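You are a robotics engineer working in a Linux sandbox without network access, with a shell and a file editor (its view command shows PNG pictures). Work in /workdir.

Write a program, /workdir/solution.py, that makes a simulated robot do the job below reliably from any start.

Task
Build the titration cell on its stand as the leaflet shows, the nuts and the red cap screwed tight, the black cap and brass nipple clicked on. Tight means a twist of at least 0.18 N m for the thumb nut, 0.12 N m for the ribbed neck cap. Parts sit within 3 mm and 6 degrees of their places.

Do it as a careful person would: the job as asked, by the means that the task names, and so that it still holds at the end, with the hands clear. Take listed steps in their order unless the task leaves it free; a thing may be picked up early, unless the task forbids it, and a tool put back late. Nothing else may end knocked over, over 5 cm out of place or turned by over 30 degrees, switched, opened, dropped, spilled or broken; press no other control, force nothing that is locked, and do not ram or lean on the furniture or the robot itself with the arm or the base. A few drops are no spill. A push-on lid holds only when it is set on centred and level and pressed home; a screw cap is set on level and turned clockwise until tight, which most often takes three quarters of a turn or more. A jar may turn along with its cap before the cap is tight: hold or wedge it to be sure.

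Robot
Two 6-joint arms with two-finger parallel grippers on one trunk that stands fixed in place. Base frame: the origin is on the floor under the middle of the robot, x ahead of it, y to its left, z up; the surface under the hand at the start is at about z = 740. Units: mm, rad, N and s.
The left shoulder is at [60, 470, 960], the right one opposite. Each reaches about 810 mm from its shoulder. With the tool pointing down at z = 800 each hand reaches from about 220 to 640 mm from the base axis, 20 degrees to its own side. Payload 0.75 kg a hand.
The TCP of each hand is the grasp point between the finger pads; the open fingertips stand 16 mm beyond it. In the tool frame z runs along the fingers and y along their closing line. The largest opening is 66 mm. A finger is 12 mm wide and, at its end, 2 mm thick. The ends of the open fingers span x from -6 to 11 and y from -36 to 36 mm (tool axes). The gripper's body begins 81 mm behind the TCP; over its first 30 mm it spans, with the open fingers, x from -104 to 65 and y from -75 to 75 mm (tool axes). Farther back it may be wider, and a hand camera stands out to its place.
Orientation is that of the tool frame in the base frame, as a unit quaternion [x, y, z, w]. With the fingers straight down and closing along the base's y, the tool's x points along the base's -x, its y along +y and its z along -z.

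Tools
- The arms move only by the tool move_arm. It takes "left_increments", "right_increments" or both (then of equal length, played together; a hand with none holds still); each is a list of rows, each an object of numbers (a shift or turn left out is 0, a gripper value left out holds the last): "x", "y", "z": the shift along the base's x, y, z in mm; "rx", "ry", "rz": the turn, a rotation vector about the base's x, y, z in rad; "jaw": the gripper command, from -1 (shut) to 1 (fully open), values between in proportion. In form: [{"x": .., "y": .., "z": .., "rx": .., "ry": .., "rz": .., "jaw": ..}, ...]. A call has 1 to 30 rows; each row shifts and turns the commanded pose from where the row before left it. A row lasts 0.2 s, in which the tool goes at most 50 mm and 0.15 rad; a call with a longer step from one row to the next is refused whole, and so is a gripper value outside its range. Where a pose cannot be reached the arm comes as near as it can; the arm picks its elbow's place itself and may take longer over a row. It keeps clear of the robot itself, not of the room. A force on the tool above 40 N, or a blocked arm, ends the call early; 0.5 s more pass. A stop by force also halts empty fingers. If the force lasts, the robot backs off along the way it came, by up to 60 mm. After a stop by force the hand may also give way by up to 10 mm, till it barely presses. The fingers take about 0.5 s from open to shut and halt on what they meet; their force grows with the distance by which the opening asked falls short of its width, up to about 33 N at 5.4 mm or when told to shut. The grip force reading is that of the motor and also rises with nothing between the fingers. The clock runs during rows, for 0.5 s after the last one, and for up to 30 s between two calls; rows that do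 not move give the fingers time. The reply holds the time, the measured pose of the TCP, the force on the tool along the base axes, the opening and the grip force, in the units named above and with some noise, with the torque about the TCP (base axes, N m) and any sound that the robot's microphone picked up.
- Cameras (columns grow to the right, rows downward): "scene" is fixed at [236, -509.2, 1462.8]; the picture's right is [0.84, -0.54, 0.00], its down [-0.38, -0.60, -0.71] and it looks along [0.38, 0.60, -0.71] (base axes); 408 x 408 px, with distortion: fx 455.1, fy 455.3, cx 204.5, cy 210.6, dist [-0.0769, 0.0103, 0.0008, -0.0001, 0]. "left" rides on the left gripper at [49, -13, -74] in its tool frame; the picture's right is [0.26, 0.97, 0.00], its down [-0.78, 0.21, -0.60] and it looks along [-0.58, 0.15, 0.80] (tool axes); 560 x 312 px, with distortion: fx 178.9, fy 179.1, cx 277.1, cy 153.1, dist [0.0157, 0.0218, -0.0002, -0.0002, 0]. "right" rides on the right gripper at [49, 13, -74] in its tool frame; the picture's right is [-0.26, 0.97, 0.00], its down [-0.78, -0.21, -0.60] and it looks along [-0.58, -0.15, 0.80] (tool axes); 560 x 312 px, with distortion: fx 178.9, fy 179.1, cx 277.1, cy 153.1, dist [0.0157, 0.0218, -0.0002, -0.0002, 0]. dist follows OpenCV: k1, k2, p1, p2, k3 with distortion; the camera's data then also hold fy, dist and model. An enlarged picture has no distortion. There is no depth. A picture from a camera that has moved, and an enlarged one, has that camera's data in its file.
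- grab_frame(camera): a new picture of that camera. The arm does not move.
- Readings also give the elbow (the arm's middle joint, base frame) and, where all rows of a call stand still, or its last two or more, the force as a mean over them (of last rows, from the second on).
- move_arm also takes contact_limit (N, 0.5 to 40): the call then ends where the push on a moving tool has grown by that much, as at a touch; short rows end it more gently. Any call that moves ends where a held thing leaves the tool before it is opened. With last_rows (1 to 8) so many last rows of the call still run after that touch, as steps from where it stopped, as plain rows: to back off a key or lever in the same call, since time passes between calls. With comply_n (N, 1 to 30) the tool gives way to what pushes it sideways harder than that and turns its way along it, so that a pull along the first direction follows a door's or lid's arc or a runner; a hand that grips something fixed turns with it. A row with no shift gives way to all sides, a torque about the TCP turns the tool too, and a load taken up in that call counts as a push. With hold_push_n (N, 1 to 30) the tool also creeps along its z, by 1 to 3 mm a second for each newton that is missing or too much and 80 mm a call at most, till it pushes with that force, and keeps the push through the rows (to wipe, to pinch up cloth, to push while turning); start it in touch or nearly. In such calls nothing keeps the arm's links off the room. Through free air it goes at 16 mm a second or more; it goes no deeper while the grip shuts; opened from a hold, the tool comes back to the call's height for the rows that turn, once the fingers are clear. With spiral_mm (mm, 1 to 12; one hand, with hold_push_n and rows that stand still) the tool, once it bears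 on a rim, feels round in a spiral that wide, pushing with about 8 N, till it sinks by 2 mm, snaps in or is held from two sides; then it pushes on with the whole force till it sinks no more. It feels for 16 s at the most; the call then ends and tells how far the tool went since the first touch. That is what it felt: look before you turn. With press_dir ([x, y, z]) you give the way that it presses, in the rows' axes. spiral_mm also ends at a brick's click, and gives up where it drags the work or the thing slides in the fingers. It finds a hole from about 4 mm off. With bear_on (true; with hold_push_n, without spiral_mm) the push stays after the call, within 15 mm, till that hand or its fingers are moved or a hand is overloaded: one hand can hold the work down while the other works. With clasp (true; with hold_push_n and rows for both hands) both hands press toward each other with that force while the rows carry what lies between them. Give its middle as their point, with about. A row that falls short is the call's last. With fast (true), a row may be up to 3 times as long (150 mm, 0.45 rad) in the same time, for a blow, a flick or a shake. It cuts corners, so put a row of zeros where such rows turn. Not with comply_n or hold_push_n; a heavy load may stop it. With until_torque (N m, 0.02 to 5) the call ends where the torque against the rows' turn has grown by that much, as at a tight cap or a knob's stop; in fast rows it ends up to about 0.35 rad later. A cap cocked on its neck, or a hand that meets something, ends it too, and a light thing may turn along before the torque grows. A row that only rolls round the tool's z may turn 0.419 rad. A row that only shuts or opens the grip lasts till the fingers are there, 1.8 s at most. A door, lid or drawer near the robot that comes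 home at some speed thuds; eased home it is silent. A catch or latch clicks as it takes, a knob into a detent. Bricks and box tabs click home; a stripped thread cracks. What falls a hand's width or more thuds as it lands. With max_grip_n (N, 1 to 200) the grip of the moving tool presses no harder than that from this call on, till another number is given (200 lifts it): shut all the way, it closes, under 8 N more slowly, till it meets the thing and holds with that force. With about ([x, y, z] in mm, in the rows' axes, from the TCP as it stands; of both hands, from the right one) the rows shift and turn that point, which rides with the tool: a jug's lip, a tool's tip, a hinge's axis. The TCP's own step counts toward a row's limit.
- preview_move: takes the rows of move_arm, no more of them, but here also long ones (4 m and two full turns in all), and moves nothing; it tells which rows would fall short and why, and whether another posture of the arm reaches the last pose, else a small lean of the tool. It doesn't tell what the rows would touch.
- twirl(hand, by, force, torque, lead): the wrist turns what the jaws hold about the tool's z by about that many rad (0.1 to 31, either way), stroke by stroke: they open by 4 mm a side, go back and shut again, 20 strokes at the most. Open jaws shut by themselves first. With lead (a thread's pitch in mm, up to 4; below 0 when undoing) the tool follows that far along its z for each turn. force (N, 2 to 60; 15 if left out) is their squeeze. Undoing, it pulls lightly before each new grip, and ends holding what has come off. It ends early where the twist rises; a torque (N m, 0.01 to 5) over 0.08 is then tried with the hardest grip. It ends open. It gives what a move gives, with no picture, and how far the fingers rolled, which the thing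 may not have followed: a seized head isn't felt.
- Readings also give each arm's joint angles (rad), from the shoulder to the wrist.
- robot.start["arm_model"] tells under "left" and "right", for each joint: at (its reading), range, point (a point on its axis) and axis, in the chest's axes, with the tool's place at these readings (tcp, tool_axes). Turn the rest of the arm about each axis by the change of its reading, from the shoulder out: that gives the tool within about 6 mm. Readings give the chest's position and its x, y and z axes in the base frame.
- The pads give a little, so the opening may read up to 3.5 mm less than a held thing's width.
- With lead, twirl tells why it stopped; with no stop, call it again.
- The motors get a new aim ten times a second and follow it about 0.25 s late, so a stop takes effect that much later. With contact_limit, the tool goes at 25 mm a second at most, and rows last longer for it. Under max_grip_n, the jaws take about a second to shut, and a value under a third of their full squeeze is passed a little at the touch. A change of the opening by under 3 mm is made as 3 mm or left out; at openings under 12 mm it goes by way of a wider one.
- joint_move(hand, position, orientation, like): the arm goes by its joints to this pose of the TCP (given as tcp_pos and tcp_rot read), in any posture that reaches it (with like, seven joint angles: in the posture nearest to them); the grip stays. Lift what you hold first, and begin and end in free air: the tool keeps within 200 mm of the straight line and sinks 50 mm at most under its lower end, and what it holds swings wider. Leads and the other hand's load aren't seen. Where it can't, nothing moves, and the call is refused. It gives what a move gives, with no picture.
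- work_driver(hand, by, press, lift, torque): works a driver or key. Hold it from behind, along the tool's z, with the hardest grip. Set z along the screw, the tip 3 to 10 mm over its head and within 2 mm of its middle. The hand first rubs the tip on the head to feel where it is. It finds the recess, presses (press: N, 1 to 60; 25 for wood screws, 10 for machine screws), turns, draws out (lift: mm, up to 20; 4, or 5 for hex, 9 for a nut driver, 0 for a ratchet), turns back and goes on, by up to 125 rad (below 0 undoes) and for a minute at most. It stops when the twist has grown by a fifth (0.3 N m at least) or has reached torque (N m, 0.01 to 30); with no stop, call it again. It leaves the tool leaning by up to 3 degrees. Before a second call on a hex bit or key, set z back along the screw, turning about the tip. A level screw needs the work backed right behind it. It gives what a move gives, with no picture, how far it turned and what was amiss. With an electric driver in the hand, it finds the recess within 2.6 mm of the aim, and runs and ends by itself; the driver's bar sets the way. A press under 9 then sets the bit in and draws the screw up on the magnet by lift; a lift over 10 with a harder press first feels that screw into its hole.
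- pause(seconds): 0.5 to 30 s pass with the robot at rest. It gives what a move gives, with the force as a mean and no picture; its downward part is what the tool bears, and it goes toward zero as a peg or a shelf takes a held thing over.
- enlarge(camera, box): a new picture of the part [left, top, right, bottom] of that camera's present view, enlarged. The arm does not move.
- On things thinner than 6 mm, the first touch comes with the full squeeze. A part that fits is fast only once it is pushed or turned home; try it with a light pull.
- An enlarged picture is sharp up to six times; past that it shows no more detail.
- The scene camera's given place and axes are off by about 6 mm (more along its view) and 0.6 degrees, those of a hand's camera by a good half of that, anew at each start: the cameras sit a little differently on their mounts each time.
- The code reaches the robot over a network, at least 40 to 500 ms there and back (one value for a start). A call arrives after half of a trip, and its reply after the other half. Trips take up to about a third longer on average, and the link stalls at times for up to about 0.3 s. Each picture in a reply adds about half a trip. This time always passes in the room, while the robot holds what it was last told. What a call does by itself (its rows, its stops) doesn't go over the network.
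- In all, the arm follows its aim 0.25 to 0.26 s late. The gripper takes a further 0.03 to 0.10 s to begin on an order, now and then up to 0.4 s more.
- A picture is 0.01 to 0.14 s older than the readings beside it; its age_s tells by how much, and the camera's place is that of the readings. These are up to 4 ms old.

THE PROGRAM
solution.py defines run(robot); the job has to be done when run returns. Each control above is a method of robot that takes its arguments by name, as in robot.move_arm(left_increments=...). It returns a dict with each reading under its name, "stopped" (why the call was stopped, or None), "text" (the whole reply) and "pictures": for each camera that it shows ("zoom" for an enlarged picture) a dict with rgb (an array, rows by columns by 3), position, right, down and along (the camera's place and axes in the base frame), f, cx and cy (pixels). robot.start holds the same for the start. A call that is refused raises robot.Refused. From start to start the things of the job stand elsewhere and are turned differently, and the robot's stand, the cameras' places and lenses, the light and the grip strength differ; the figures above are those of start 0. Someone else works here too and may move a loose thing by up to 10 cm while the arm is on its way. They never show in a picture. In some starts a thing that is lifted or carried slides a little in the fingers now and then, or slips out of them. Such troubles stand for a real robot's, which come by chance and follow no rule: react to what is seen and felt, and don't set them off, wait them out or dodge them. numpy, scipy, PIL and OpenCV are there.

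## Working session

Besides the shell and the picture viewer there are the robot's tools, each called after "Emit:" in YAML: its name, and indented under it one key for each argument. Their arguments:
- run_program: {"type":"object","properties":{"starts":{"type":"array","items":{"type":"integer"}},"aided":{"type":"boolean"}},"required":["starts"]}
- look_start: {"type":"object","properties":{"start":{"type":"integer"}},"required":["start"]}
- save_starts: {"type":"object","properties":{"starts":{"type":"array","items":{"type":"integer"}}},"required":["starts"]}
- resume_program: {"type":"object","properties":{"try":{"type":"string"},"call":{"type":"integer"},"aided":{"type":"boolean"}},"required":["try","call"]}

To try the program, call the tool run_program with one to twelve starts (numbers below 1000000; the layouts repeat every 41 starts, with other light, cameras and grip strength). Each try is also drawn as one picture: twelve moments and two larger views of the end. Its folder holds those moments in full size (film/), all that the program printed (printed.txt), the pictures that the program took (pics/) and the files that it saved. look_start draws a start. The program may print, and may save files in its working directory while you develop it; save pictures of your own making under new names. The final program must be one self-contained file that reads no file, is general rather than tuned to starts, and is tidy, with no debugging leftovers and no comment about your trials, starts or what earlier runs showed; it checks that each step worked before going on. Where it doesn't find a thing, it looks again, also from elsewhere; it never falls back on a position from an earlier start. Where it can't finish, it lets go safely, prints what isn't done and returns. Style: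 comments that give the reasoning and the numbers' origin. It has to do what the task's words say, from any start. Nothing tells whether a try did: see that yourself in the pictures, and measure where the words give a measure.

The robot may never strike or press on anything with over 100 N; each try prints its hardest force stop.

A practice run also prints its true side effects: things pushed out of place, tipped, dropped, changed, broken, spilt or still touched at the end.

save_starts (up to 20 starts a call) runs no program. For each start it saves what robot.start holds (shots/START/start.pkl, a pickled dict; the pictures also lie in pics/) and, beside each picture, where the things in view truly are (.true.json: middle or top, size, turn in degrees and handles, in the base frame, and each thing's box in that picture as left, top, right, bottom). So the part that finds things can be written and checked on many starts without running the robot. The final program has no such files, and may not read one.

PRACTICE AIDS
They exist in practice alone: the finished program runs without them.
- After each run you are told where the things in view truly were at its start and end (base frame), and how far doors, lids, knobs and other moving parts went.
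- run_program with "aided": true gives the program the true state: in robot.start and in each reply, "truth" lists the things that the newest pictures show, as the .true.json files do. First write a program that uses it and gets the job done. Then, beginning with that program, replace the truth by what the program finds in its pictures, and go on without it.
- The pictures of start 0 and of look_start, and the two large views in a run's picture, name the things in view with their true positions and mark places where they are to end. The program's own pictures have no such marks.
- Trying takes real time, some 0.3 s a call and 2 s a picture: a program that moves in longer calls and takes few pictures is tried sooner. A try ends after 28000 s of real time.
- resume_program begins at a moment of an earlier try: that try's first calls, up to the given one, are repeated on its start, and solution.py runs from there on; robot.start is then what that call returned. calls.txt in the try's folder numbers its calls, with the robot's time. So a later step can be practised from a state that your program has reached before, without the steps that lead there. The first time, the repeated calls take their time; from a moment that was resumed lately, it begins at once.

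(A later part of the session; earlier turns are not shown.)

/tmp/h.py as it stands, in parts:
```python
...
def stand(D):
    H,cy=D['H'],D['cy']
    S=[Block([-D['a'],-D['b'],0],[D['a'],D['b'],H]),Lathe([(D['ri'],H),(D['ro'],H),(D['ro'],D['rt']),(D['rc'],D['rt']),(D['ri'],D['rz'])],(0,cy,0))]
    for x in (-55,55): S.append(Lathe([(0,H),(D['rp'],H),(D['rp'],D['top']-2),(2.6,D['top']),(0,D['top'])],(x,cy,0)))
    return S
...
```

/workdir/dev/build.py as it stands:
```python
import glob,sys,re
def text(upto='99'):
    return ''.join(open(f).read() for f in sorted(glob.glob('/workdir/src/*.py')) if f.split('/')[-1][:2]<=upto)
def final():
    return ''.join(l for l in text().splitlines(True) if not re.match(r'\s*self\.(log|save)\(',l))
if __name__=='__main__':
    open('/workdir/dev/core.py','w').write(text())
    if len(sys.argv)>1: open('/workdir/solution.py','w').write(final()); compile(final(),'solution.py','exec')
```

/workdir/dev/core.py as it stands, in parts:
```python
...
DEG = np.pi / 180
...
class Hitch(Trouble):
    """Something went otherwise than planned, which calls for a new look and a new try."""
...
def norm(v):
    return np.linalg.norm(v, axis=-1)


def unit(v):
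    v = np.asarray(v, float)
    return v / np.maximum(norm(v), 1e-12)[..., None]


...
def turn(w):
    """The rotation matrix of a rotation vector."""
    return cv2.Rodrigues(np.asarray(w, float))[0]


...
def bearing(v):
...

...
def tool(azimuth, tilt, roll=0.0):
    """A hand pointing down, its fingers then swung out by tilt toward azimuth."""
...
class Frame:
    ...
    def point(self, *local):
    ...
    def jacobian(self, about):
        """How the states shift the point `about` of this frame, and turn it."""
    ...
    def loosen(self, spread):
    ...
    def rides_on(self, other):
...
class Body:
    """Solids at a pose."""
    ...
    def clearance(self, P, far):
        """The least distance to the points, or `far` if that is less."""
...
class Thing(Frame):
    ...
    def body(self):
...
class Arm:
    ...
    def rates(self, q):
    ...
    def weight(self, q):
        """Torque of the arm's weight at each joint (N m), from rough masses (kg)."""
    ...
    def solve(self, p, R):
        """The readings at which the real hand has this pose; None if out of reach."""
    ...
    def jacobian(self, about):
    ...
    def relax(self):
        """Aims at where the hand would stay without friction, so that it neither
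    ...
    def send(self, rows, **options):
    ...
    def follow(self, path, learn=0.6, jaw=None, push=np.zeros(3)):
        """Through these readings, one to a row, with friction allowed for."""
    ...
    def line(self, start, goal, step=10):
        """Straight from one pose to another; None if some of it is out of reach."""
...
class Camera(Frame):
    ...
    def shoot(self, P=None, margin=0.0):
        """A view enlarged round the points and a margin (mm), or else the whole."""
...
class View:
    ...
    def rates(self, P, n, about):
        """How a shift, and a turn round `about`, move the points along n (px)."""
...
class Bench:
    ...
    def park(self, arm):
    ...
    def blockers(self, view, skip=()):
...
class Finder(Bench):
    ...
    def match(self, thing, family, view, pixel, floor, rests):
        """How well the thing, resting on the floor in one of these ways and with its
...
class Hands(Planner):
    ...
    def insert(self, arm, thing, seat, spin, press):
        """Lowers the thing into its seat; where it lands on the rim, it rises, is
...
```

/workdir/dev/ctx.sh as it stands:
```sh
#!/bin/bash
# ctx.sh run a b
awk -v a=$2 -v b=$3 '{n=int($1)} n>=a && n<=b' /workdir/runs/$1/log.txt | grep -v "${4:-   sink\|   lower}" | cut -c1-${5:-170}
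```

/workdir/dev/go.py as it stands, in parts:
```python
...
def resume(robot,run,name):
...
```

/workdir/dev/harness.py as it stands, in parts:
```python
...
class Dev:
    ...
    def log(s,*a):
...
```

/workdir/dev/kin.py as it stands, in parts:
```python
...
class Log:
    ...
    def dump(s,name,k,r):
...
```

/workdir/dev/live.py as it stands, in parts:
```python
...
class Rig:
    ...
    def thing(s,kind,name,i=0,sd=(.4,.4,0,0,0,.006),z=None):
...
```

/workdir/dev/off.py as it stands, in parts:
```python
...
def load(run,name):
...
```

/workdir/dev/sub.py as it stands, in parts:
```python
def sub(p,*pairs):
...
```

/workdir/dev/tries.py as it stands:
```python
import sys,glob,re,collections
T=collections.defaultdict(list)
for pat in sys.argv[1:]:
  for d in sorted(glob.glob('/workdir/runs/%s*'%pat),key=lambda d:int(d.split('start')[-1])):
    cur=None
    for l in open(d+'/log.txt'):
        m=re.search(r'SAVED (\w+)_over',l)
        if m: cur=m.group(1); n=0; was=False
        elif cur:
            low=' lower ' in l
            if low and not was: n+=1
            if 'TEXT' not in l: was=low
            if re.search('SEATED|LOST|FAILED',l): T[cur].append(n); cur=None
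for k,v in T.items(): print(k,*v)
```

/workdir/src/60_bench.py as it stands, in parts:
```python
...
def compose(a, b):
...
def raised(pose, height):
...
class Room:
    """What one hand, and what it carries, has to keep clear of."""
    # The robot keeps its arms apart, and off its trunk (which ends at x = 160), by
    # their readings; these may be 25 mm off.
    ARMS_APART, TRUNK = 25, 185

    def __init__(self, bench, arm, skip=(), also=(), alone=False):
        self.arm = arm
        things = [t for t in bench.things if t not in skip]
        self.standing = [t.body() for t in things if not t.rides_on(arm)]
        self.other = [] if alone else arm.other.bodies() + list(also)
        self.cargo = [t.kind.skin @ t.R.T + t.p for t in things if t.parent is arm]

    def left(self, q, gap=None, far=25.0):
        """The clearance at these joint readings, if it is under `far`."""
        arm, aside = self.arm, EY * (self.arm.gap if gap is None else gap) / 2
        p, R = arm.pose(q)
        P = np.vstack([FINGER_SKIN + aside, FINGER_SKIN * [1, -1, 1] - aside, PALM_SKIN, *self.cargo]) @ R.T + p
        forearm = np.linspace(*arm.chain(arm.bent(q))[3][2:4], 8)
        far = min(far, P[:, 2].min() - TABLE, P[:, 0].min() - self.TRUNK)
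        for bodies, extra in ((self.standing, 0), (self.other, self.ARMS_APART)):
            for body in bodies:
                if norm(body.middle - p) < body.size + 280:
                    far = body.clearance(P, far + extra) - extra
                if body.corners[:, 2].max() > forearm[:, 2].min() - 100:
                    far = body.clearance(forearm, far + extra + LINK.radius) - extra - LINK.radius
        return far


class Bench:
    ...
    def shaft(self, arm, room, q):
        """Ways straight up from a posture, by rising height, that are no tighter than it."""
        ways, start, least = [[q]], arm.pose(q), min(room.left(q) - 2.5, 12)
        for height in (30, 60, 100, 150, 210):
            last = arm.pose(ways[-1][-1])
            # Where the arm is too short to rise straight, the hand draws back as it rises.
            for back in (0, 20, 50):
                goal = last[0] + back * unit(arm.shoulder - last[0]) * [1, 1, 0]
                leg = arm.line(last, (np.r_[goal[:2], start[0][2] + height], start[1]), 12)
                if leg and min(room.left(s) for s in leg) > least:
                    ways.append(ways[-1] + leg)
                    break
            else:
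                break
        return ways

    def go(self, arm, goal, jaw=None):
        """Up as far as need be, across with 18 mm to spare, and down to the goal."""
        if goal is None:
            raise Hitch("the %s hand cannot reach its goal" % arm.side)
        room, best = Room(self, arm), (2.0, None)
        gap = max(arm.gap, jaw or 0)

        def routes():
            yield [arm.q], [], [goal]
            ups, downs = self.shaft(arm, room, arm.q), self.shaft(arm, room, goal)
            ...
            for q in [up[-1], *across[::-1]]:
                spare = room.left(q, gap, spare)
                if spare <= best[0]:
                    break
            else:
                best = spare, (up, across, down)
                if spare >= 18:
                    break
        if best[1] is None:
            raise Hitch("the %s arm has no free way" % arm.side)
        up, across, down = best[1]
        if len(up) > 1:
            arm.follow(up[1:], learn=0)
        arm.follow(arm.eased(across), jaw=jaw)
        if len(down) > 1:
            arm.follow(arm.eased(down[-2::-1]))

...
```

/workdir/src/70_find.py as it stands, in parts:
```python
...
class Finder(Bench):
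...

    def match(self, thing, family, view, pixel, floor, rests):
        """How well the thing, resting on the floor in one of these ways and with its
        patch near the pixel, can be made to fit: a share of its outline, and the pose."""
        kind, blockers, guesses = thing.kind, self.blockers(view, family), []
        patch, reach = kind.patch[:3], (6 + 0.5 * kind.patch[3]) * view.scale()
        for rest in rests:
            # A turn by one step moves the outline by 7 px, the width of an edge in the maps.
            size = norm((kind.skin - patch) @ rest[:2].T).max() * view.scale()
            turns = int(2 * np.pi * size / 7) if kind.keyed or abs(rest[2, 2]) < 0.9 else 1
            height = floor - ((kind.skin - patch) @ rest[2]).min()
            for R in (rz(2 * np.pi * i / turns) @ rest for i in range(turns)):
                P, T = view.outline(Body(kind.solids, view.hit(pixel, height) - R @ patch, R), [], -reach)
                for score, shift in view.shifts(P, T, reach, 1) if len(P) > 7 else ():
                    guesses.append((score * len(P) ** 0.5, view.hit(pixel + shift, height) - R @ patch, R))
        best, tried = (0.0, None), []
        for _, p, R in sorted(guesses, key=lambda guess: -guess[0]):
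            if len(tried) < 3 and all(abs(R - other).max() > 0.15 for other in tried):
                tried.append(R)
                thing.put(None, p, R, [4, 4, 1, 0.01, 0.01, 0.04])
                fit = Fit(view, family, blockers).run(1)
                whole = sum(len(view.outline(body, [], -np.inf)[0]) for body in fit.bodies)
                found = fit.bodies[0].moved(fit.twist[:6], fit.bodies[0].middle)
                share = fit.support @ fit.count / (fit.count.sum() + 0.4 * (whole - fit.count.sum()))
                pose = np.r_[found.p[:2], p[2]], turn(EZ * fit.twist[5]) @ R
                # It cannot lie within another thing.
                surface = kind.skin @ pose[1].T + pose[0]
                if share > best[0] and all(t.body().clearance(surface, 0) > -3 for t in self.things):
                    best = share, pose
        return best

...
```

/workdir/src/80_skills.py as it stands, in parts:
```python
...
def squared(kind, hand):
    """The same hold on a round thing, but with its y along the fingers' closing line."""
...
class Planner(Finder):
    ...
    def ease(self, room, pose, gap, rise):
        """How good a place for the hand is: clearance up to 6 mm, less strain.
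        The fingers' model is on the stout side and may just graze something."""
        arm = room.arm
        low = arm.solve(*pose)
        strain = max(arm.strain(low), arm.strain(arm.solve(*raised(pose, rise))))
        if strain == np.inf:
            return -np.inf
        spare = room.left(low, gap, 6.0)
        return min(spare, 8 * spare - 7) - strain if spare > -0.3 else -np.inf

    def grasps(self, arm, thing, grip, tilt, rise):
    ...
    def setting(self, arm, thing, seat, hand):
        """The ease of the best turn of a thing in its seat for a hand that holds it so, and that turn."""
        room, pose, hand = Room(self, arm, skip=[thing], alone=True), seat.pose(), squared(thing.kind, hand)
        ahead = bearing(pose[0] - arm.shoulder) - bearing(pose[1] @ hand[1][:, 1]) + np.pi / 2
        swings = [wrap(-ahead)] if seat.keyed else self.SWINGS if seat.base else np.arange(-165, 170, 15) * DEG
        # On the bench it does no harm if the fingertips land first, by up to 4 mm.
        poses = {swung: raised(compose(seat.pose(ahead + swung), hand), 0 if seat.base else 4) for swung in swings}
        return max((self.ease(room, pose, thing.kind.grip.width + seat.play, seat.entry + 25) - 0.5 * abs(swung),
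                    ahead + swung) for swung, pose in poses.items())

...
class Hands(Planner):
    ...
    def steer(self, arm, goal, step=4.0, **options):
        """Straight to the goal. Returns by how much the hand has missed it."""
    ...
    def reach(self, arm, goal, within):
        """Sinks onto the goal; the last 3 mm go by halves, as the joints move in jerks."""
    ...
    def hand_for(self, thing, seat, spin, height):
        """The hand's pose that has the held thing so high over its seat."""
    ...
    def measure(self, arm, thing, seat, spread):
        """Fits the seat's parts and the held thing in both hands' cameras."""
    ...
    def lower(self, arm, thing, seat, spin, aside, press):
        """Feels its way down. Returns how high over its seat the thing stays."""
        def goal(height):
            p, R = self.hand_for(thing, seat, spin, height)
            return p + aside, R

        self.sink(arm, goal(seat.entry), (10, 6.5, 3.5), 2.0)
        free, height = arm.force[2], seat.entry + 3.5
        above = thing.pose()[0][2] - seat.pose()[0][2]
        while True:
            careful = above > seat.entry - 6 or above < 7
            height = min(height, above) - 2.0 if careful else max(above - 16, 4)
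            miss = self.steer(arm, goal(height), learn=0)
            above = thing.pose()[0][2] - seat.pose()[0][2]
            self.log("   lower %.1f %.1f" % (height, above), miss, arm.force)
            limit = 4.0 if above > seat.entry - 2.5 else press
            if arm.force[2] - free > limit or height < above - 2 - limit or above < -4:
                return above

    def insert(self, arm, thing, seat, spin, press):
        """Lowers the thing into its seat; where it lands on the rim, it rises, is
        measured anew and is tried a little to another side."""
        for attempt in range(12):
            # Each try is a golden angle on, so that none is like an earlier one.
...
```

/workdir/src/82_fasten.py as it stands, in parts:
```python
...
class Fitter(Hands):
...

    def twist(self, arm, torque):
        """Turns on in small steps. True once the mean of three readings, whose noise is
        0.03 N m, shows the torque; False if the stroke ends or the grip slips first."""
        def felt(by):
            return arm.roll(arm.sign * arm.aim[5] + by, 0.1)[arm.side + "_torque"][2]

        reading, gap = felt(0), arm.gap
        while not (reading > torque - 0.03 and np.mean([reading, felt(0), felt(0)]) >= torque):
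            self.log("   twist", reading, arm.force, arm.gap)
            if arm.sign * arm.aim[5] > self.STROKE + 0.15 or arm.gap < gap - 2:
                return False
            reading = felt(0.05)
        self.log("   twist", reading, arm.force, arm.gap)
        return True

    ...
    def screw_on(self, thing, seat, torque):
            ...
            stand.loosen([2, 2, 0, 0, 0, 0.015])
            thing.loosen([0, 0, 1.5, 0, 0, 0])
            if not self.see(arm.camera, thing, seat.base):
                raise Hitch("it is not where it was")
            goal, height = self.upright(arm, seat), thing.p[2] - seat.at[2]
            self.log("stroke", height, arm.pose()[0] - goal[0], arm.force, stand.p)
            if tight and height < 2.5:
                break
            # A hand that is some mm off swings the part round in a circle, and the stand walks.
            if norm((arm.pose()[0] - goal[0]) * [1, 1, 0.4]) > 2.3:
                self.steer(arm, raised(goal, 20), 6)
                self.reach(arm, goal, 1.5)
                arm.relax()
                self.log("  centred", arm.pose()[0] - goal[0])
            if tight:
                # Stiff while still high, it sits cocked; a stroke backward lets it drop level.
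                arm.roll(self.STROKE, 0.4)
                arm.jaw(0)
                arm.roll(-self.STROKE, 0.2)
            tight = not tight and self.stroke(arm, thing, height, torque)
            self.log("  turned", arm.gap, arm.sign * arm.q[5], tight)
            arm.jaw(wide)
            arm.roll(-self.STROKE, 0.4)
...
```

```bash
cd /workdir; dev/ctx.sh 047_start1 640 702 | cut -c1-130; grep -h "SAVED septum call" runs/047_start1/log.txt; python3 - <<'E'
import sys; sys.path.insert(0,'/workdir/dev')
from off import *
for r in ('047_start1','047_start15','047_start48'):
    g=load(r,'head')
    for a in g.arms:
        s=a.camera.states; print(r,a.side,np.sqrt(np.diag(g.belief.cov)[s])[:3].round(2).tolist(),(a.camera.p-a.camera.mount[0]))
    g=load(r,'red_cap'); print('   later',[(a.camera.p-a.camera.mount[0]) for a in g.arms])
E
```

```text
645.214 right red cap 0.71 0.70 0.70 [149 479  16] d [-0.   0.4 -0.6] [ 0.8 -0.1  0.1] 0.42s
646.215 left red cap 0.70 0.72 0.65 [160 304   7] d [-0.1 -0.5 -0. ] [-1.   0.1 -0.1] 0.44s
646 SEATED red cap [-0.  -0.   4.4] 0.13
652.216 left red cap 0.74 0.72 [166 321] d [0.5 0.2 0. ] [0.4 0.1 0.1] 0.50s
652 stroke 4.52 [-0.  -0.7 35.6] [-0.5 -0.8  2. ] [399.1  99.7 740. ]
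662   centred [-0.4  4.4 -4.4]
664   snug 23.30 2.69 False
664   turned 23.30 2.69 False
667.217 left red cap 0.72 0.69 [141 323] d [-7.9  2.6 -1.2] [ 0.3  0.1 -5. ] 1.26s
667 stroke 3.50 [ 7.   0.3 -2.9] [-0.4 -1.1  0.5] [392.8 100.8 740. ]
677   centred [ 0.1 -1.1 -0.9]
679   snug 23.10 2.69 False
679   turned 23.10 2.69 False
682.218 left red cap 0.73 0.71 [165 267] d [-0.5 -0.1 -1.8] [ 0.4 -0.  -0.1] 0.51s
682 stroke 1.78 [ 3.  -1.9  0.1] [ 1.8 -2.4  1.3] [392.4 100.7 740. ]
688   centred [ 0.4 -0.3  0.4]
692 TEXT stopped in row 7 (left hand): the torque grew by the amount asked; the commanded pose is now the measured one
693   snug 23.10 1.85 True
694    twist 0.02 [ 1.1 -1.1 -0.3] 23.10
697    twist 0.28 [ 0.2 -0.2 -0.1] 23.10
697   turned 23.10 1.89 True
700.219 left red cap 0.75 0.71 [164 282] d [-0.1 -0.  -1.5] [0.4 0.  0. ] 0.28s
700 stroke 0.41 [ 1.4 -1.3 -0.1] [ 0.4 -0.1 -0.6] [392.2 100.7 740. ]
702.220 left red cap 0.76 0.71 0.78 [164 335  16] d [0.1 0.1 0.3] [0.8 0.2 0. ] 0.72s
702 SEATED red cap [-0.  -0.   0.7] 0.86
702 SAVED red_cap call 702
702 plan first sleeve (6, 'left', 20)
614 SAVED septum call 614
047_start1 left [0.23, 0.26, 0.59] [ 2.5  0.5 -1.4]
047_start1 right [0.28, 0.31, 0.6] [-1.8  1.4  0.7]
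   later [array([ 2.6,  0.5, -2. ]), array([-1.9,  1.5,  0.4])]
047_start15 left [0.24, 0.27, 0.65] [-2.7  1.5 -4.2]
047_start15 right [0.29, 0.3, 0.58] [-5.7 -1.5  4.6]
   later [array([-2.5,  1.5, -4.8]), array([-5.7, -1.6,  4.4])]
047_start48 left [0.23, 0.25, 0.5] [-1.8  0.6  3.5]
047_start48 right [0.25, 0.27, 0.45] [-3.1 -0.6  1.3]
   later [array([-1.9,  0.6,  3. ]), array([-3.1, -0.5,  1.4])]
```

```bash
cd /workdir; dev/ctx.sh 047_start1 652 690 XXXX | grep "sink\|centred"; python3 - <<'E'
import sys; sys.path.insert(0,'/workdir/dev')
from off import *
for n,name,args,reply,_ in kin.load('/workdir/runs/047_start1'):
    if 655<=n<=667 and name!='enlarge':
        rows=args.get('left_increments'); s=np.sum([[r.get(k,0) for k in 'xyz'] for r in rows],0)
        print(n,len(rows),s,reply['left_tcp_pos'],np.round(reply['left_joint angles'],3).tolist(),reply['left_ft_force'],reply['left_finger_gap'])
E
python3 - <<'E'
import glob,re,numpy as np
V=[]
for d in sorted(glob.glob('/workdir/runs/04[5-7]*')):
    for l in open(d+'/log.txt'):
        m=re.match(r'\d+   centred \[(.*?)\]',l)
        if m: V.append(np.array(m[1].split(),float))
V=np.array(V); print(len(V),np.sort(np.linalg.norm(V[:,:2],axis=1)).round(1)[::-1][:14], np.sort(abs(V[:,2]))[::-1][:10])
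E
```

```text
654    sink 12.0 [ 0.  -0.1  0.1] [ 1.3 -1.5  1.5]
655    sink 7.0 [0.1 1.  1.1] [ 1.8 -1.2  2.3]
656    sink 3.0 [ 0.7  1.9 -0.6] [ 0.  -0.3  1.1]
657    sink 17.0 [-0.  -2.7  2.5] [ 2.8 -2.6 -1.2]
658    sink 10.0 [ 0.4 -1.6  0.4] [ 0.8 -1.6  2.2]
659    sink 6.0 [ 0.7 -1.2  1.9] [ 4.4 -5.1 -0.1]
660    sink 3.0 [-0.3 -0.4  0.2] [ 5.2 -6.1  0.5]
662   centred [-0.4  4.4 -4.4]
669    sink 12.0 [-1.5  0.4 -0.9] [ 0.9 -1.1  2.7]
670    sink 7.0 [0.6 0.5 0.3] [-0.6  0.2  1.6]
671    sink 3.0 [-0.5  1.4 -1. ] [ 1.7 -1.6  2.3]
672    sink 17.0 [0.2 0.6 1.9] [-0.4  0.2 -2.2]
673    sink 10.0 [-0.5  0.3  0.7] [ 0.7 -0.3  1.6]
674    sink 6.0 [ 0.3  0.2 -0.6] [ 1.  -2.1  1.6]
675    sink 3.0 [-1.1  0.5  0.4] [ 5.5 -6.4  0. ]
677   centred [ 0.1 -1.1 -0.9]
684    sink 12.0 [ 0.7 -0.2  1.5] [ 2.4 -1.3  2. ]
685    sink 7.0 [-0.6 -0.   0. ] [-0.3 -0.6  2.3]
686    sink 3.0 [-0.2  0.3 -0.2] [ 1.1 -0.8  1.2]
688   centred [ 0.4 -0.3  0.4]
655 1 [ 0.   0.  -5.1] [382.8, 80.0, 908.3] [0.881, 0.579, 0.0, 1.229, -0.005, 1.33, 2.698] [1.8, -1.2, 2.3] 36.7
656 1 [-0.1 -0.6 -4.6] [383.5, 80.8, 902.6] [0.883, 0.579, 0.0, 1.246, -0.012, 1.307, 2.7] [0.0, -0.3, 1.1] 36.7
657 3 [ 0.7 -5.  42.4] [382.7, 76.3, 919.7] [0.888, 0.578, 0.0, 1.19, -0.01, 1.367, 2.712] [2.8, -2.6, -1.2] 36.7
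658 2 [ -0.4   5.4 -35.8] [383.2, 77.3, 910.6] [0.885, 0.586, 0.0, 1.208, -0.007, 1.346, 2.698] [0.8, -1.6, 2.2] 36.7
659 1 [ 1.  -0.5 19.1] [383.5, 77.7, 908.1] [0.885, 0.586, 0.0, 1.216, -0.007, 1.335, 2.704] [4.4, -5.1, -0.1] 36.7
660 1 [-0.3  0.6 -4.1] [382.5, 78.5, 903.5] [0.885, 0.585, 0.0, 1.236, -0.007, 1.316, 2.704] [5.2, -6.1, 0.5] 36.7
661 1 [ -1.3   1.9 -25.7] [382.4, 81.5, 898.4] [0.88, 0.585, 0.0, 1.255, -0.005, 1.302, 2.7] [0.2, 0.9, 1.2] 36.7
662 1 [ 1.4 -1.  12.5] [382.3, 83.3, 895.9] [0.878, 0.585, 0.0, 1.262, -0.005, 1.297, 2.698] [1.8, -1.1, -1.6] 36.7
663 2 [0 0 0] [380.9, 83.0, 896.2] [0.88, 0.583, 0.0, 1.264, -0.005, 1.299, 2.697] [2.6, -3.4, -0.8] 23.3
664 14 [0. 0. 0.] [373.6, 82.5, 896.4] [0.89, 0.583, 0.0, 1.265, 0.0, 1.319, -2.693] [-10.8, 8.9, 5.2] 23.3
665 2 [0 0 0] [379.5, 83.0, 896.8] [0.883, 0.583, 0.0, 1.262, -0.005, 1.306, -2.7] [-3.5, 2.5, -1.7] 37.3
666 14 [0. 0. 0.] [380.2, 81.9, 897.3] [0.883, 0.581, 0.0, 1.264, -0.005, 1.297, 2.69] [-0.4, -1.1, 0.5] 37.6
47 [4.4 2.2 1.8 1.8 1.6 1.6 1.6 1.5 1.5 1.4 1.3 1.3 1.3 1.2] [5.  4.4 4.1 3.1 2.7 2.5 2.5 2.  1.9 1.5]
```

```bash
cd /workdir; python3 dev/tries.py 047; dev/ctx.sh 047_start1 797 850 XXXX 150
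```

```text
first_spacer 1 1 1 1 1 1 1 1
second_spacer 1 1 1 1 1 2 1 1
cup 1 1 1 1 1 1 1 1
gasket 1 1 1 1 1 1 1 4
head 1 1 2 1 1 1 2 1
first_nut 1 3 1 1 1 1 1 1
second_nut 1 2 1 1 1 3 2 1
septum 1 2 1 1 2 5 1 1
red_cap 1 1 2 1 1 1 1 1
first_sleeve 1 1 1 1 1 1 1 2
second_sleeve 1 1 2 1 1 3 1 1
third_sleeve 12 3 1 1 1 1 1 1 1
generator 1 1 1 2 1 1 1 1
indicator 1 1 1 1 1 1 1 1
gas_inlet 1 1 1 1 1 1 1 1
nipple 1 3 1 1 2 1 2
black_cap 1 1 1 1 1 1 1
bead_tube 1 1 1 1 1 1 1
stopper 1 1 1 1 1 1 1
799.241 right third sleeve 0.66 [151] d [-0.3 -0.8  0.4] [-0.  0.  0.] 0.11s
801.242 right third sleeve 0.68 [174] d [ 0.2 -0.4 -0.1] [0.2 0.1 0.1] 0.22s
802    sink 12.0 [-0.4 -1.3 -0.8] [-2.  -1.2  2. ]
803    sink 7.0 [-0.9 -0.   1.4] [-2.1 -1.1  1.8]
804    sink 3.0 [-0.5 -1.  -0.9] [-3.6 -1.9  1.6]
807 grasped third sleeve 19.80 20.90 [-1.8  0.5 -1.3] [ 1.  -0.1  1.4]
808 lifted 19.80 [ 3.2  2.6 -3.1]
808 plan third sleeve (0, 'right', 41)
813.243 left head 0.69 0.44 [296  11] d [ 0.3 -0.1  0. ] [-0.1  0.   0.2] 0.43s
813.244 left third sleeve 0.59 [102] d [ 0.2 -1.6 -1. ] [-2.  -0.8  0.1] 0.10s
814.245 right head 0.75 0.00 [148   0] d [0.  0.2 0. ] [0. 0. 0.] 0.50s
814.246 right third sleeve 0.61 [123] d [-0.2  0.5  0.3] [ 0.5 -0.8  0. ] 0.10s
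814 SAVED third_sleeve_over call 814
815    sink 10.0 [ 1.2 -0.7  1.2] [-0.3  0.3  2.3]
816    sink 6.5 [-0.  -0.1 -1.6] [1.4 0.9 0.9]
817    sink 3.5 [ 0.3 -0.3  0.4] [1.1 1.9 1.1]
818    lower 14.0 12.2 [ 0.6 -1.  -1.7] [-3.5 -5.9  0.9]
819    lower 10.2 12.0 [0.7 0.1 1.7] [-0.1 -0.9  2.9]
820    lower 8.2 12.1 [0.6 0.5 3.8] [-0.3 -2.5  3.3]
821    lower 6.2 11.8 [0.6 0.8 5.5] [-2.6 -3.8  4.8]
822    lower 4.2 11.8 [0.7 1.3 7.5] [-2.2 -4.   5.5]
824.247 left head 0.67 0.60 [309   7] d [-0.1  0.2 -0.1] [-0.  -0.   0.1] 1.15s
824.248 left third sleeve 0.60 [101] d [0.  0.1 0.3] [-0.6 -0.5 -0.3] 0.13s
825.249 right head 0.73 0.00 [144   0] d [ 0.3 -0.1 -0.3] [-0.  0. -0.] 0.63s
825.250 right third sleeve 0.64 [118] d [-0.  -0.2 -0.1] [ 0.8 -0.3 -0.1] 0.11s
826    sink 10.0 [-0.4  0.1  4.8] [-1.6 -1.5  0.8]
827    sink 6.5 [-0.7 -0.8 -2.6] [-4.4 -6.4  0.2]
828    sink 3.5 [-0.  -0.1 -0.7] [-4.2 -6.6 -1.4]
829    lower 13.3 11.8 [ 0.5 -0.4 -1.5] [-1.4 -1.1  1.8]
830    lower 9.8 11.7 [ 1.2 -0.3  2. ] [ 4.8  5.5 -0.3]
831    lower 7.8 11.9 [ 0.9 -0.2  4.1] [-1.6 -5.4  6.6]
833.251 left head 0.67 0.50 [303   9] d [ 0.1 -0.1  0. ] [-0. -0.  0.] 0.53s
833.252 left third sleeve 0.61 [101] d [ 0.  -0.   0.4] [-1.5 -0.1 -0. ] 0.22s
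834.253 right head 0.74 0.00 [155   0] d [-0.   0.2 -0.1] [ 0.  0. -0.] 1.51s
834.254 right third sleeve 0.62 [121] d [-0.1 -0.1 -0.2] [ 1.1 -0.1 -0. ] 0.30s
835    sink 10.0 [ 1.2 -0.   1.2] [ 5.   7.9 -0.5]
836    sink 6.5 [ 1.   0.2 -4.9] [-0.4 -0.2  1.4]
837    sink 3.5 [-1.2  0.7 -0.5] [ 4.7  7.7 -1.1]
838    lower 13.5 12.4 [-1.8 -0.  -1.1] [1.7 2.1 3.3]
840.255 left head 0.66 0.46 [293   9] d [ 0. -0.  0.] [-0. -0.  0.] 0.74s
840.256 left third sleeve 0.62 [103] d [0.1 0.1 0.4] [-0.9  0.   0. ] 0.12s
841.257 right head 0.74 0.00 [171   0] d [ 0.2  0.1 -0. ] [ 0.  0. -0.] 0.30s
841.258 right third sleeve 0.62 [121] d [-0.1 -0.2 -0.3] [ 1.2 -0.1 -0. ] 0.12s
842    sink 10.0 [-0.9 -1.7 -0.1] [1.6 0.9 1.6]
843    sink 6.5 [-0.2 -0.9 -0.3] [-4.1 -6.5 -0.3]
844    sink 3.5 [-0.   0.4 -0.3] [1.1 2.2 1.3]
845    lower 13.7 13.5 [-0.3  0.7 -0.2] [0.9 2.5 1.2]
846    lower 11.5 12.5 [-0.3  0.4  0.9] [ 1.2 -0.3  3.8]
847    lower 9.5 12.5 [0.3 0.9 2.9] [0.7 1.9 7.3]
849.259 left head 0.66 0.41 [298  10] d [ 0.  -0.4 -0. ] [-0.  0. -0.] 0.73s
849.260 left third sleeve 0.62 [103] d [0.  0.1 0.2] [-0.8  0.2  0.1] 0.16s
850.261 right head 0.74 0.00 [172   0] d [ 0.   0.3 -0. ] [0. 0. 0.] 0.38s
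850.262 right third sleeve 0.64 [121] d [-0.1 -0.2 -0.2] [ 1.1 -0.1 -0. ] 0.18s
```

```bash
cd /workdir/dev; python3 fits.py 047_start1 840:841 2 1.0 4; cat fits.py | head -20
```

```text
import sys,glob
from mont import mont
d=sys.argv[1]
d=sorted(glob.glob('/workdir/runs/*'))[-1] if d=='last' else sorted(glob.glob('/workdir/runs/%s*'%d))[0]
fs=sorted(glob.glob(d+'/fits/*.jpg')); key=lambda f:int(f.split('/')[-1].split('_')[0])
sel=sys.argv[2]
if ':' in sel: a,b=map(int,sel.split(':')); fs=[f for f in fs if a<=key(f)<=b]
else: n=list(map(int,sel.split(','))); fs=[f for f in fs if key(f) in n]
import cv2
mont([cv2.imread(f)[...,::-1] for f in fs[:int(sys.argv[5]) if len(sys.argv)>5 else 16]],int(sys.argv[3]) if len(sys.argv)>3 else 3,float(sys.argv[4]) if len(sys.argv)>4 else .7)
```

View /tmp/m.png

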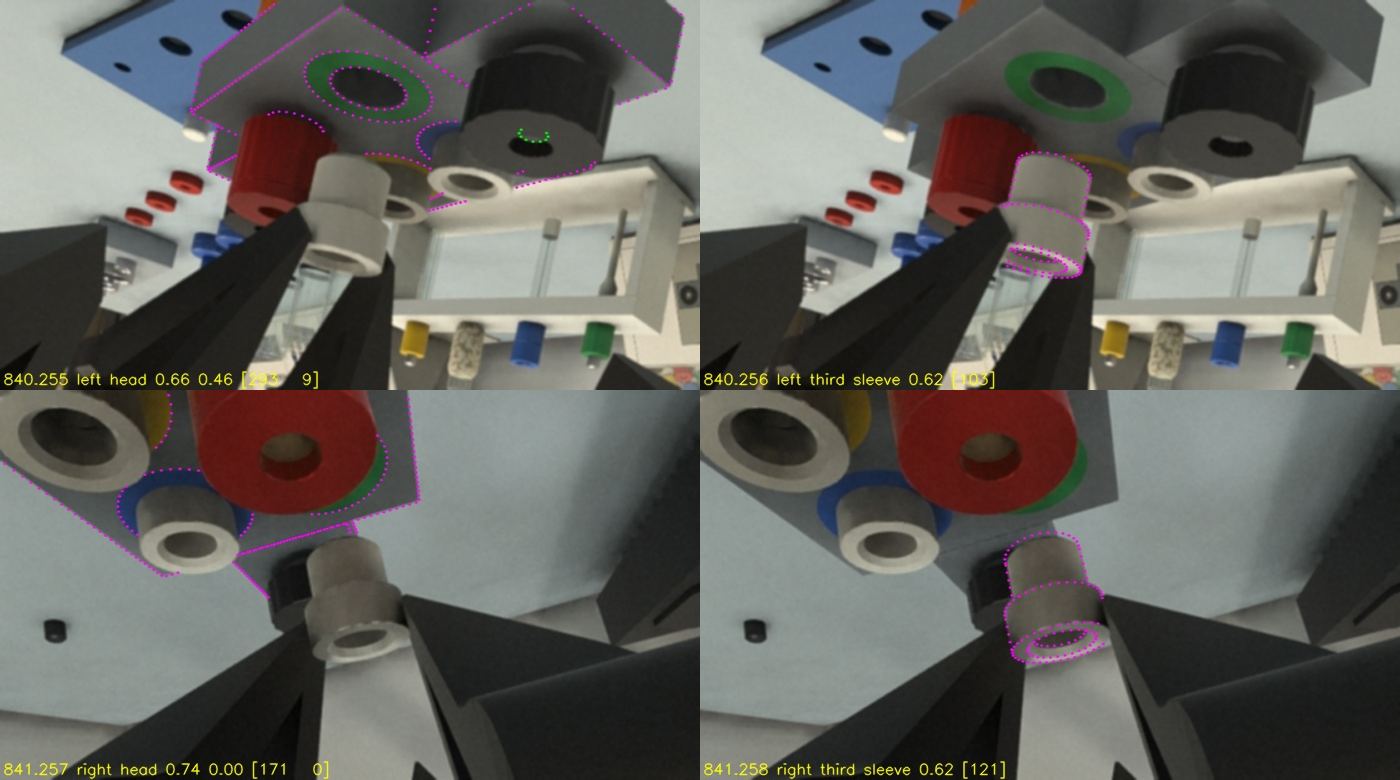

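```bash
cd /workdir; cat > /tmp/e.py <<'E'
import sys; sys.path.insert(0,'/workdir/dev')
from sub import sub
sub('src/60_bench.py',
('''    """What one hand, and what it carries, has to keep clear of."""
    # The robot keeps its arms apart, and off its trunk (which ends at x = 160), by
    # their readings; these may be 25 mm off.
    ARMS_APART, TRUNK = 25, 185

    def __init__(self, bench, arm, skip=(), also=(), alone=False):
        self.arm = arm
        things = [t for t in bench.things if t not in skip]
        self.standing = [t.body() for t in things if not t.rides_on(arm)]
        self.other = [] if alone else arm.other.bodies() + list(also)
''','''    """What one hand, and what it carries, has to keep clear of. alone: for planning a
    place of work, which the other arm will leave.  berth: more room round all things."""
    # The robot keeps its arms apart, and off its trunk (which ends at x = 160), by
    # their readings; these may be 25 mm off.
    ARMS_APART, TRUNK = 25, 170

    def __init__(self, bench, arm, skip=(), also=(), alone=False, berth=0):
        self.arm, self.berth, self.trunk = arm, berth, self.TRUNK + 15 * alone
        things = [t for t in bench.things if t not in skip]
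        self.standing = [t.body() for t in things if not t.rides_on(arm)]
        self.other = [] if alone else arm.other.bodies() + list(also)
'''),
('''P[:, 0].min() - self.TRUNK)
        for bodies, extra in ((self.standing, 0), (self.other, self.ARMS_APART)):''','''P[:, 0].min() - self.trunk)
        for bodies, extra in ((self.standing, self.berth), (self.other, self.ARMS_APART)):'''),
('''        ways, start, least = [[q]], arm.pose(q), min(room.left(q) - 2.5, 12)
''','''        ways, start, spare = [[q]], arm.pose(q), room.left(q)
        least = min(max(spare - 2.5, min(spare - 1, -1.5)), 12)
'''),
('''    def go(self, arm, goal, jaw=None):
''','''    def back_out(self, arm, room):
        """A short move out of a tight place, in the direction that gains the most room."""
        p, R = arm.pose()
        legs = [arm.line((p, R), (p + 25 * unit(way), R), 6)
                for way in itertools.product((0, -1, 1), (0, -1, 1), (1, 0)) if any(way)]
        if any(legs) and room.left(arm.q) < 12:
            arm.follow(max(filter(None, legs), key=lambda leg: np.mean([room.left(q) for q in leg])), learn=0)

    def go(self, arm, goal, jaw=None):
'''),
('''        if best[1] is None:
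            raise Hitch("the %s arm has no free way" % arm.side)
''','''        if best[1] is None:
            self.back_out(arm, room)
            raise Hitch("the %s arm has no free way" % arm.side)
'''))
sub('src/80_skills.py',
('''        """How good a place for the hand is: clearance up to 6 mm, less strain.
        The fingers' model is on the stout side and may just graze something."""
        arm = room.arm
        low = arm.solve(*pose)
        strain = max(arm.strain(low), arm.strain(arm.solve(*raised(pose, rise))))
        if strain == np.inf:
            return -np.inf
        spare = room.left(low, gap, 6.0)
        return min(spare, 8 * spare - 7) - strain if spare > -0.3 else -np.inf
''','''        """How good a place for the hand, and the way up from it, is: clearance up to 6 mm,
        less strain. The fingers' model is on the stout side and may just graze something."""
        postures, spare = [room.arm.solve(*raised(pose, height)) for height in (0, rise / 2, rise)], 6.0
        strain = max(map(room.arm.strain, postures))
        for q in postures:
            if strain == np.inf or (spare := room.left(q, gap, spare)) < -0.3:
                return -np.inf
        return min(spare, 8 * spare - 7) - strain
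'''),
('''        room, pose, hand = Room(self, arm, skip=[thing], alone=True), seat.pose(), squared(thing.kind, hand)
''','''        room = Room(self, arm, skip=[thing], alone=True, berth=0 if seat.base else 12)
        pose, hand = seat.pose(), squared(thing.kind, hand)
'''),
('''        # On the bench it does no harm if the fingertips land first, by up to 4 mm.
        poses = {swung: raised(compose(seat.pose(ahead + swung), hand), 0 if seat.base else 4) for swung in swings}
''','''        # On the bench, or if the grip has come out low, the fingertips may land first, by up to 4 mm.
        hover = 4 if thing.parent is arm or not seat.base else 0
        poses = {swung: raised(compose(seat.pose(ahead + swung), hand), hover) for swung in swings}
'''),
('''                return above
            self.steer(arm, self.hand_for(thing, seat, spin, seat.entry + 13), learn=0.3)
''','''                return above
            self.log("   believed", thing.point(0, 0, thing.kind.foot) - seat.pose()[0], thing.pose()[1][:2, 2] / DEG)
            self.measure(arm, thing, seat, [0.5, 0.1, 1, 0.02, 0.03, 0.005])
            self.log("   contact", thing.point(0, 0, thing.kind.foot) - seat.pose()[0], thing.pose()[1][:2, 2] / DEG)
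            self.steer(arm, self.hand_for(thing, seat, spin, seat.entry + 13), learn=0.3)
'''))
sub('src/82_fasten.py',
('''            # A hand that is some mm off swings the part round in a circle, and the stand walks.
            if norm((arm.pose()[0] - goal[0]) * [1, 1, 0.4]) > 2.3:
                self.steer(arm, raised(goal, 20), 6)
                self.reach(arm, goal, 1.5)
                arm.relax()
                self.log("  centred", arm.pose()[0] - goal[0])
''','''            self.centre(arm, goal)
'''),
('''    def twist(self, arm, torque):''','''    def centre(self, arm, goal):
        """A hand that is some mm off the axis swings the part round in a circle, and the stand walks."""
        for _ in range(3):
            if norm((arm.pose()[0] - goal[0]) * [1, 1, 0.4]) > 2.3:
                self.steer(arm, raised(goal, 20), 6)
                self.reach(arm, goal, 1.5)
                arm.relax()
                self.log("  centred", arm.pose()[0] - goal[0])

    def twist(self, arm, torque):'''))
sub('src/70_find.py',
('''                # It cannot lie within another thing.
                surface = kind.skin @ pose[1].T + pose[0]
                if share > best[0] and all(t.body().clearance(surface, 0) > -3 for t in self.things):
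                    best = share, pose
''','''                if share > best[0] and not self.taken(kind, pose):
                    best = share, pose
'''),
('''    def match(self, thing, family, view, pixel, floor, rests):''','''    def taken(self, kind, pose):
        """True if a thing could not lie there: within another, or where one like it is."""
        surface, middle = kind.skin @ pose[1].T + pose[0], Body(kind.solids, *pose).middle
        return any(t.body().clearance(surface, 0) < -3 or t.kind is kind and norm(t.body().middle - middle) < 15
                   for t in self.things)

    def match(self, thing, family, view, pixel, floor, rests):'''))
E
python3 /tmp/e.py; python3 dev/build.py; grep "SAVED third_sleeve_over" runs/047_start1/log.txt; cat > solution.py <<'E'
import sys; sys.path.insert(0,'/workdir/dev')
from go import *
def run(robot): go(robot,stop='third sleeve',state=('047_start1','second_sleeve'))
E
grep "SAVED second_sleeve call" runs/047_start1/log.txt
```

```text
814 SAVED third_sleeve_over call 814
940 SAVED third_sleeve_over call 940
796 SAVED second_sleeve call 796
```

Emit:
resume_program:
  try: "runs/047_start1"
  call: 796

```text
start 1: the program ran to its end; ended at 1610 s after 115 calls; force stops 0; side effects: none; picture: runs/048_start1/film.png
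truly, at the start (base frame, mm): cell stand middle [447.0, 98.0, 813.0], turned -92.0 degrees; cell cup middle [583.0, 144.0, 777.0], turned -68.0 degrees; cell gasket middle [412.0, 250.0, 745.0], turned -103.0 degrees; cell head middle [463.0, 417.0, 754.0], turned -85.0 degrees; spacer middle [475.0, -70.0, 784.0], turned -107.0 degrees; spacer middle [460.0, -123.0, 784.0], turned -107.0 degrees; small stir bar middle [444.0, -176.0, 756.0], turned -107.0 degrees; joint sleeve middle [422.0, -55.0, 754.0], turned -107.0 degrees; joint sleeve middle [407.0, -108.0, 754.0], turned -107.0 degrees; joint sleeve middle [391.0, -160.0, 754.0], turned -107.0 degrees; septum plug middle [376.0, -213.0, 751.0], turned -107.0 degrees; generator electrode middle [644.0, -132.0, 806.0], turned -105.0 degrees; indicator electrode middle [618.0, -228.0, 810.0], turned -105.0 degrees; gas inlet middle [657.0, -84.0, 807.0], turned -105.0 degrees; bead tube middle [631.0, -180.0, 848.0], turned -105.0 degrees; vent stopper middle [428.0, -229.0, 754.0], turned -107.0 degrees
truly, at the end (base frame, mm): cell stand middle [391.0, 96.0, 813.0], turned -94.0 degrees; cell cup middle [391.0, 96.0, 817.0], turned -128.0 degrees; cell gasket middle [392.0, 97.0, 854.0], turned -125.0 degrees; cell head middle [391.0, 96.0, 873.0], turned -94.0 degrees; spacer middle [387.0, 42.0, 820.0], turned -139.0 degrees; small stir bar middle [392.0, 98.0, 788.0], turned -3.0 degrees; joint sleeve middle [407.0, 79.0, 872.0], turned -117.0 degrees; joint sleeve middle [409.0, 112.0, 872.0], turned -105.0 degrees; joint sleeve middle [376.0, 114.0, 872.0], turned -118.0 degrees; septum plug middle [374.0, 81.0, 886.0], turned -136.0 degrees; generator electrode middle [644.0, -132.0, 806.0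], turned -105.0 degrees; indicator electrode middle [618.0, -228.0, 810.0], turned -105.0 degrees; gas inlet middle [657.0, -84.0, 807.0], turned -105.0 degrees; bead tube middle [631.0, -180.0, 848.0], turned -105.0 degrees; vent stopper middle [427.0, -228.0, 754.0], turned -107.0 degrees; thumb nut middle [387.0, 42.0, 881.0], turned -173.0 degrees
stopped after third sleeve
```

```bash
cd /workdir; grep -v "sink" runs/048_start1/log.txt | grep -v "left head\|right head" | cut -c1-130 | head -90
```

```text
796 plan third sleeve (5, 'right', 41)
799.1 right third sleeve 0.67 [153] d [-0.2 -1.3  0.3] [-0.   0.   0.2] 0.08s
801.2 right third sleeve 0.68 [174] d [-0.1 -0.1  0. ] [ 0.1  0.  -0. ] 0.08s
807 grasped third sleeve 19.80 20.90 [0.2 1.9 0.1] [-2.9 -1.7  1.5]
808 lifted 19.80 [ 2.2  1.5 -3. ]
808 plan third sleeve (10, 'right', 41)
813.4 left third sleeve 0.59 [118] d [-0.5 -1.8 -1.3] [-2.3 -1.7  0.1] 0.08s
814.6 right third sleeve 0.64 [125] d [0.2 1.  0.8] [ 0.6 -0.6  0.1] 0.07s
814 SAVED third_sleeve_over call 814
818    lower 14.0 14.0 [-0.6  0.8 -0. ] [0.1 1.2 1.7]
819    lower 12.0 12.1 [-0.2  0.3  0.1] [0.  0.4 1.1]
820    lower 10.0 11.9 [0.2 0.9 2. ] [-0.6 -1.4  2.5]
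821    lower 8.0 11.9 [0.3 1.2 3.9] [-2.2 -5.   2.8]
822    lower 6.0 12.0 [0.6 1.6 6. ] [0.7 1.  4.2]
823    lower 4.0 11.6 [1.3 2.6 7.6] [ 1.5  1.5 10. ]
823    believed [ 1.4  3.3 -0.9] [-0.  -1.2]
824.8 left third sleeve 0.62 [104] d [-0.2  0.6  0. ] [ 0.  -0.4 -0.2] 0.09s
825.10 right third sleeve 0.70 [81] d [0.1 0.2 0.3] [0.6 0.1 0. ] 0.08s
825    contact [ 0.7  5.  -0.2] [-0.4 -1.8]
827.12 left third sleeve 0.61 [118] d [ 0.2 -0.7  0.8] [-1.  -0.1 -0.1] 0.08s
828.14 right third sleeve 0.64 [125] d [-0.  -0.5 -0.3] [ 0.6 -0.3 -0.2] 0.08s
832    lower 14.0 14.2 [0.7 0.7 0.2] [0.8 1.  0.4]
833    lower 12.0 12.4 [0.9 0.6 0.4] [ 0.2 -0.7  1.2]
834    lower 10.0 15.8 [2.4 2.1 5.8] [ 0.6  0.4 -1.9]
835    lower 8.0 13.9 [1.5 2.1 5.8] [ 4.6  6.4 -1.4]
836    lower 6.0 12.3 [1.8 3.  6.2] [ 3.4  1.9 11.1]
836    believed [ 2.   3.6 -0.2] [-0.3 -1.1]
837.16 left third sleeve 0.63 [103] d [-0.1  1.3 -0.7] [0.1 0.1 0.1] 0.09s
838.18 right third sleeve 0.70 [81] d [0.1 0.3 0.4] [0.7 0.1 0. ] 0.07s
838    contact [ 1.1  6.  -0.3] [-0.1 -1.9]
840.20 left third sleeve 0.61 [121] d [-0.1 -0.9  0.5] [-1.1  0.3  0.2] 0.09s
841.22 right third sleeve 0.64 [125] d [ 0.1 -0.3 -0.1] [ 0.5 -0.3 -0.2] 0.08s
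845    lower 12.4 12.4 [ 0.1 -0.2  0. ] [2.4 0.9 0.8]
846    lower 10.4 11.2 [ 0.3 -0.2  0.8] [-5.9 -8.4  1. ]
847    lower 8.4 11.8 [1.3 0.5 3.4] [ 0.3 -2.5  6.3]
847    believed [ 1.3  0.2 -0.7] [ 0.  -0.5]
848.24 left third sleeve 0.65 [106] d [-0.1  0.9 -0.1] [-0.9  0.3  0.2] 0.08s
849.26 right third sleeve 0.70 [78] d [0.  0.  0.1] [0.5 0.  0. ] 0.08s
849    contact [ 0.9  1.5 -0.4] [ 0.4 -0.1]
851.28 left third sleeve 0.61 [119] d [-0.  -0.7  0.7] [-1.4  0.1  0. ] 0.08s
852.30 right third sleeve 0.65 [118] d [-0.  -0.4 -0.2] [ 0.7 -0.2 -0.1] 0.08s
856    lower 14.0 13.3 [ 0.4  0.3 -0.7] [-1.3 -1.3  0.7]
857    lower 11.3 12.3 [ 0.8 -0.2  0.9] [-1.1 -2.2  3. ]
858    lower 9.3 12.4 [1.3 0.6 3.1] [-0.3  0.1  3.9]
859    lower 7.3 12.4 [1.4 0.9 5. ] [-0.3 -0.6  4.2]
860    lower 5.3 12.4 [1.8 1.4 7. ] [-0.4 -2.7  5.1]
860    believed [ 2.3  2.2 -0.1] [-0.2 -0.5]
861.32 left third sleeve 0.63 [104] d [-0.4  0.6 -0.4] [-0.1 -0.  -0. ] 0.09s
862.34 right third sleeve 0.70 [77] d [0.1 0.2 0.3] [0.7 0.2 0.1] 0.07s
862    contact [ 1.5  3.7 -0.1] [ 0.  -1.1]
864.36 left third sleeve 0.60 [117] d [ 0.1 -0.5  0.9] [-0.9  0.1  0.1] 0.09s
865.38 right third sleeve 0.64 [125] d [-0.  -0.5 -0.3] [ 0.6 -0.3 -0.2] 0.08s
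869    lower 13.4 12.4 [-0.7  0.3 -1. ] [-4.1 -7.   1.1]
870    lower 10.4 12.4 [0.3 0.7 2. ] [0.4 0.5 4.1]
871    lower 8.4 12.4 [1.  1.7 4. ] [1.5 0.4 8.5]
871    believed [ 0.3  2.  -0.1] [ 0.2 -0.6]
872.40 left third sleeve 0.61 [105] d [-0.3  0.9 -0.6] [-0.1  0.   0. ] 0.08s
873.42 right third sleeve 0.70 [78] d [0.1 0.3 0.3] [0.8 0.2 0.1] 0.09s
873    contact [-0.8  4.  -0.2] [ 0.4 -1.2]
875.44 left third sleeve 0.62 [120] d [ 0.  -0.7  0.7] [-1.   0.1  0. ] 0.08s
876.46 right third sleeve 0.68 [113] d [ 0.  -0.3 -0.2] [ 0.6 -0.2 -0.1] 0.08s
880    lower 11.3 12.0 [-0.  -0.1  0.7] [ 0.9 -1.5  3.7]
881    lower 9.3 11.8 [0.2 0.1 2.5] [-0.2 -3.9  6. ]
881    believed [ 0.7 -0.3 -0.7] [-0.1  0. ]
882.48 left third sleeve 0.64 [105] d [-0.2  0.7 -0.3] [0.  0.2 0.1] 0.08s
883.50 right third sleeve 0.69 [75] d [0.1 0.2 0.2] [0.6 0.2 0.1] 0.10s
883    contact [-0.1  1.1 -0.7] [ 0.3 -0.6]
885.52 left third sleeve 0.57 [115] d [0.5 0.  0.8] [-0.8  0.  -0. ] 0.08s
886.54 right third sleeve 0.67 [112] d [-0.  -0.6 -0.4] [ 0.5 -0.2 -0.1] 0.08s
890    lower 13.6 13.4 [-0.   0.2 -0.2] [0.7 1.4 1.2]
891    lower 11.4 12.6 [-0.2  0.5  1.1] [1.6 0.7 4.4]
892    lower 9.4 12.5 [-0.2  0.6  3.1] [-3.2 -3.9  3.4]
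893    lower 7.4 12.5 [0.2 1.  5. ] [-2.  -2.9  5.1]
894    lower 5.4 12.4 [0.8 1.6 7. ] [-0.1 -0.3  6. ]
894    believed [ 0.7  2.5 -0.1] [-0.  -0.6]
895.56 left third sleeve 0.63 [105] d [-0.4  0.7 -0.6] [-0.1  0.   0. ] 0.08s
896.58 right third sleeve 0.71 [78] d [0.1 0.4 0.4] [0.6 0.2 0.1] 0.07s
896    contact [-0.4  4.3 -0.2] [ 0.2 -1.1]
898.60 left third sleeve 0.62 [122] d [-0.1 -0.7  0.6] [-1.2  0.1  0. ] 0.09s
899.62 right third sleeve 0.62 [125] d [ 0.  -0.4 -0.2] [ 0.6 -0.3 -0.2] 0.08s
903    lower 13.4 9.6 [ 1.1 -1.  -3.9] [-1.5 -1.2  0.8]
904    lower 7.6 5.2 [ 1.1 -0.9 -2.4] [1.3 1.7 2.5]
905    lower 3.2 1.7 [ 1.4 -1.  -1.4] [0.9 2.  1.8]
906    lower -0.3 0.5 [ 1.2 -0.6  0.7] [ 0.2 -1.7  4.5]
907    lower -2.3 0.3 [ 1.5 -0.5  2.6] [ 0.2 -4.9 12.5]
910.63 left third sleeve 0.69 0.73 0.70 [149 332  40] d [0.7 1.6 1.3] [ 0.1 -0.   0. ] 0.37s
911.64 right third sleeve 0.71 0.72 0.00 [ 57 245   0] d [-0.3 -1.  -0.8] [-0.3 -0.2  0. ] 0.33s
911 SEATED third sleeve [-0.6  0.5  0.4] 0.22
911 SAVED third_sleeve call 911
911 cpu 15.27
```

```bash
cd /workdir; cat > solution.py <<'E'
import sys; sys.path.insert(0,'/workdir/dev')
from go import *
def run(robot):
    g=resume(robot,'047_start1','second_sleeve'); head=g.named['head']; stand=g.named['stand']; rng=np.random.default_rng(1); out=[]
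    for a,tilt in ((g.right,0.7),(g.left,0.15)):
        g.park(a.other); p=head.point(0,0,85); R=tool(bearing(p-a.shoulder),tilt)
        if tilt>.5: p=head.point(0,0,60)-30*unit((p-a.shoulder)*[1,1,0])
        g.go(a,a.solve(p,R),66); g.see(a.camera,head); stand.loosen([1,1,1,.005,.005,.005])
        for i in range(45):
            g.steer(a,(p+rng.uniform(-8,8,3),turn(rng.uniform(-.03,.03,3))@R),6)
            r=a.send([{}]); a.errors[18:]=0
            v=a.camera.shoot(head.body().corners,5); f=Fit(v,[head],g.blockers(v,[head])).run()
            b=f.bodies[0]; J=-a.jacobian(b.middle)[:,a.states][:,:6]
            out.append(dict(side=a.side,q=a.q.copy(),aim=a.aim.copy(),way=a.way.copy(),F=np.r_[r[a.side+'_ft_force'],r[a.side+'_torque']],rates=a.rates(a.q),w=a.weight(a.q),J=J,H=f.information,twist=f.twist,prior=f.prior,bend=a.errors[6:12].copy(),sup=f.support))
    pickle.dump(out,open('hyst.pkl','wb'))
E
```

```text
(no output)
```

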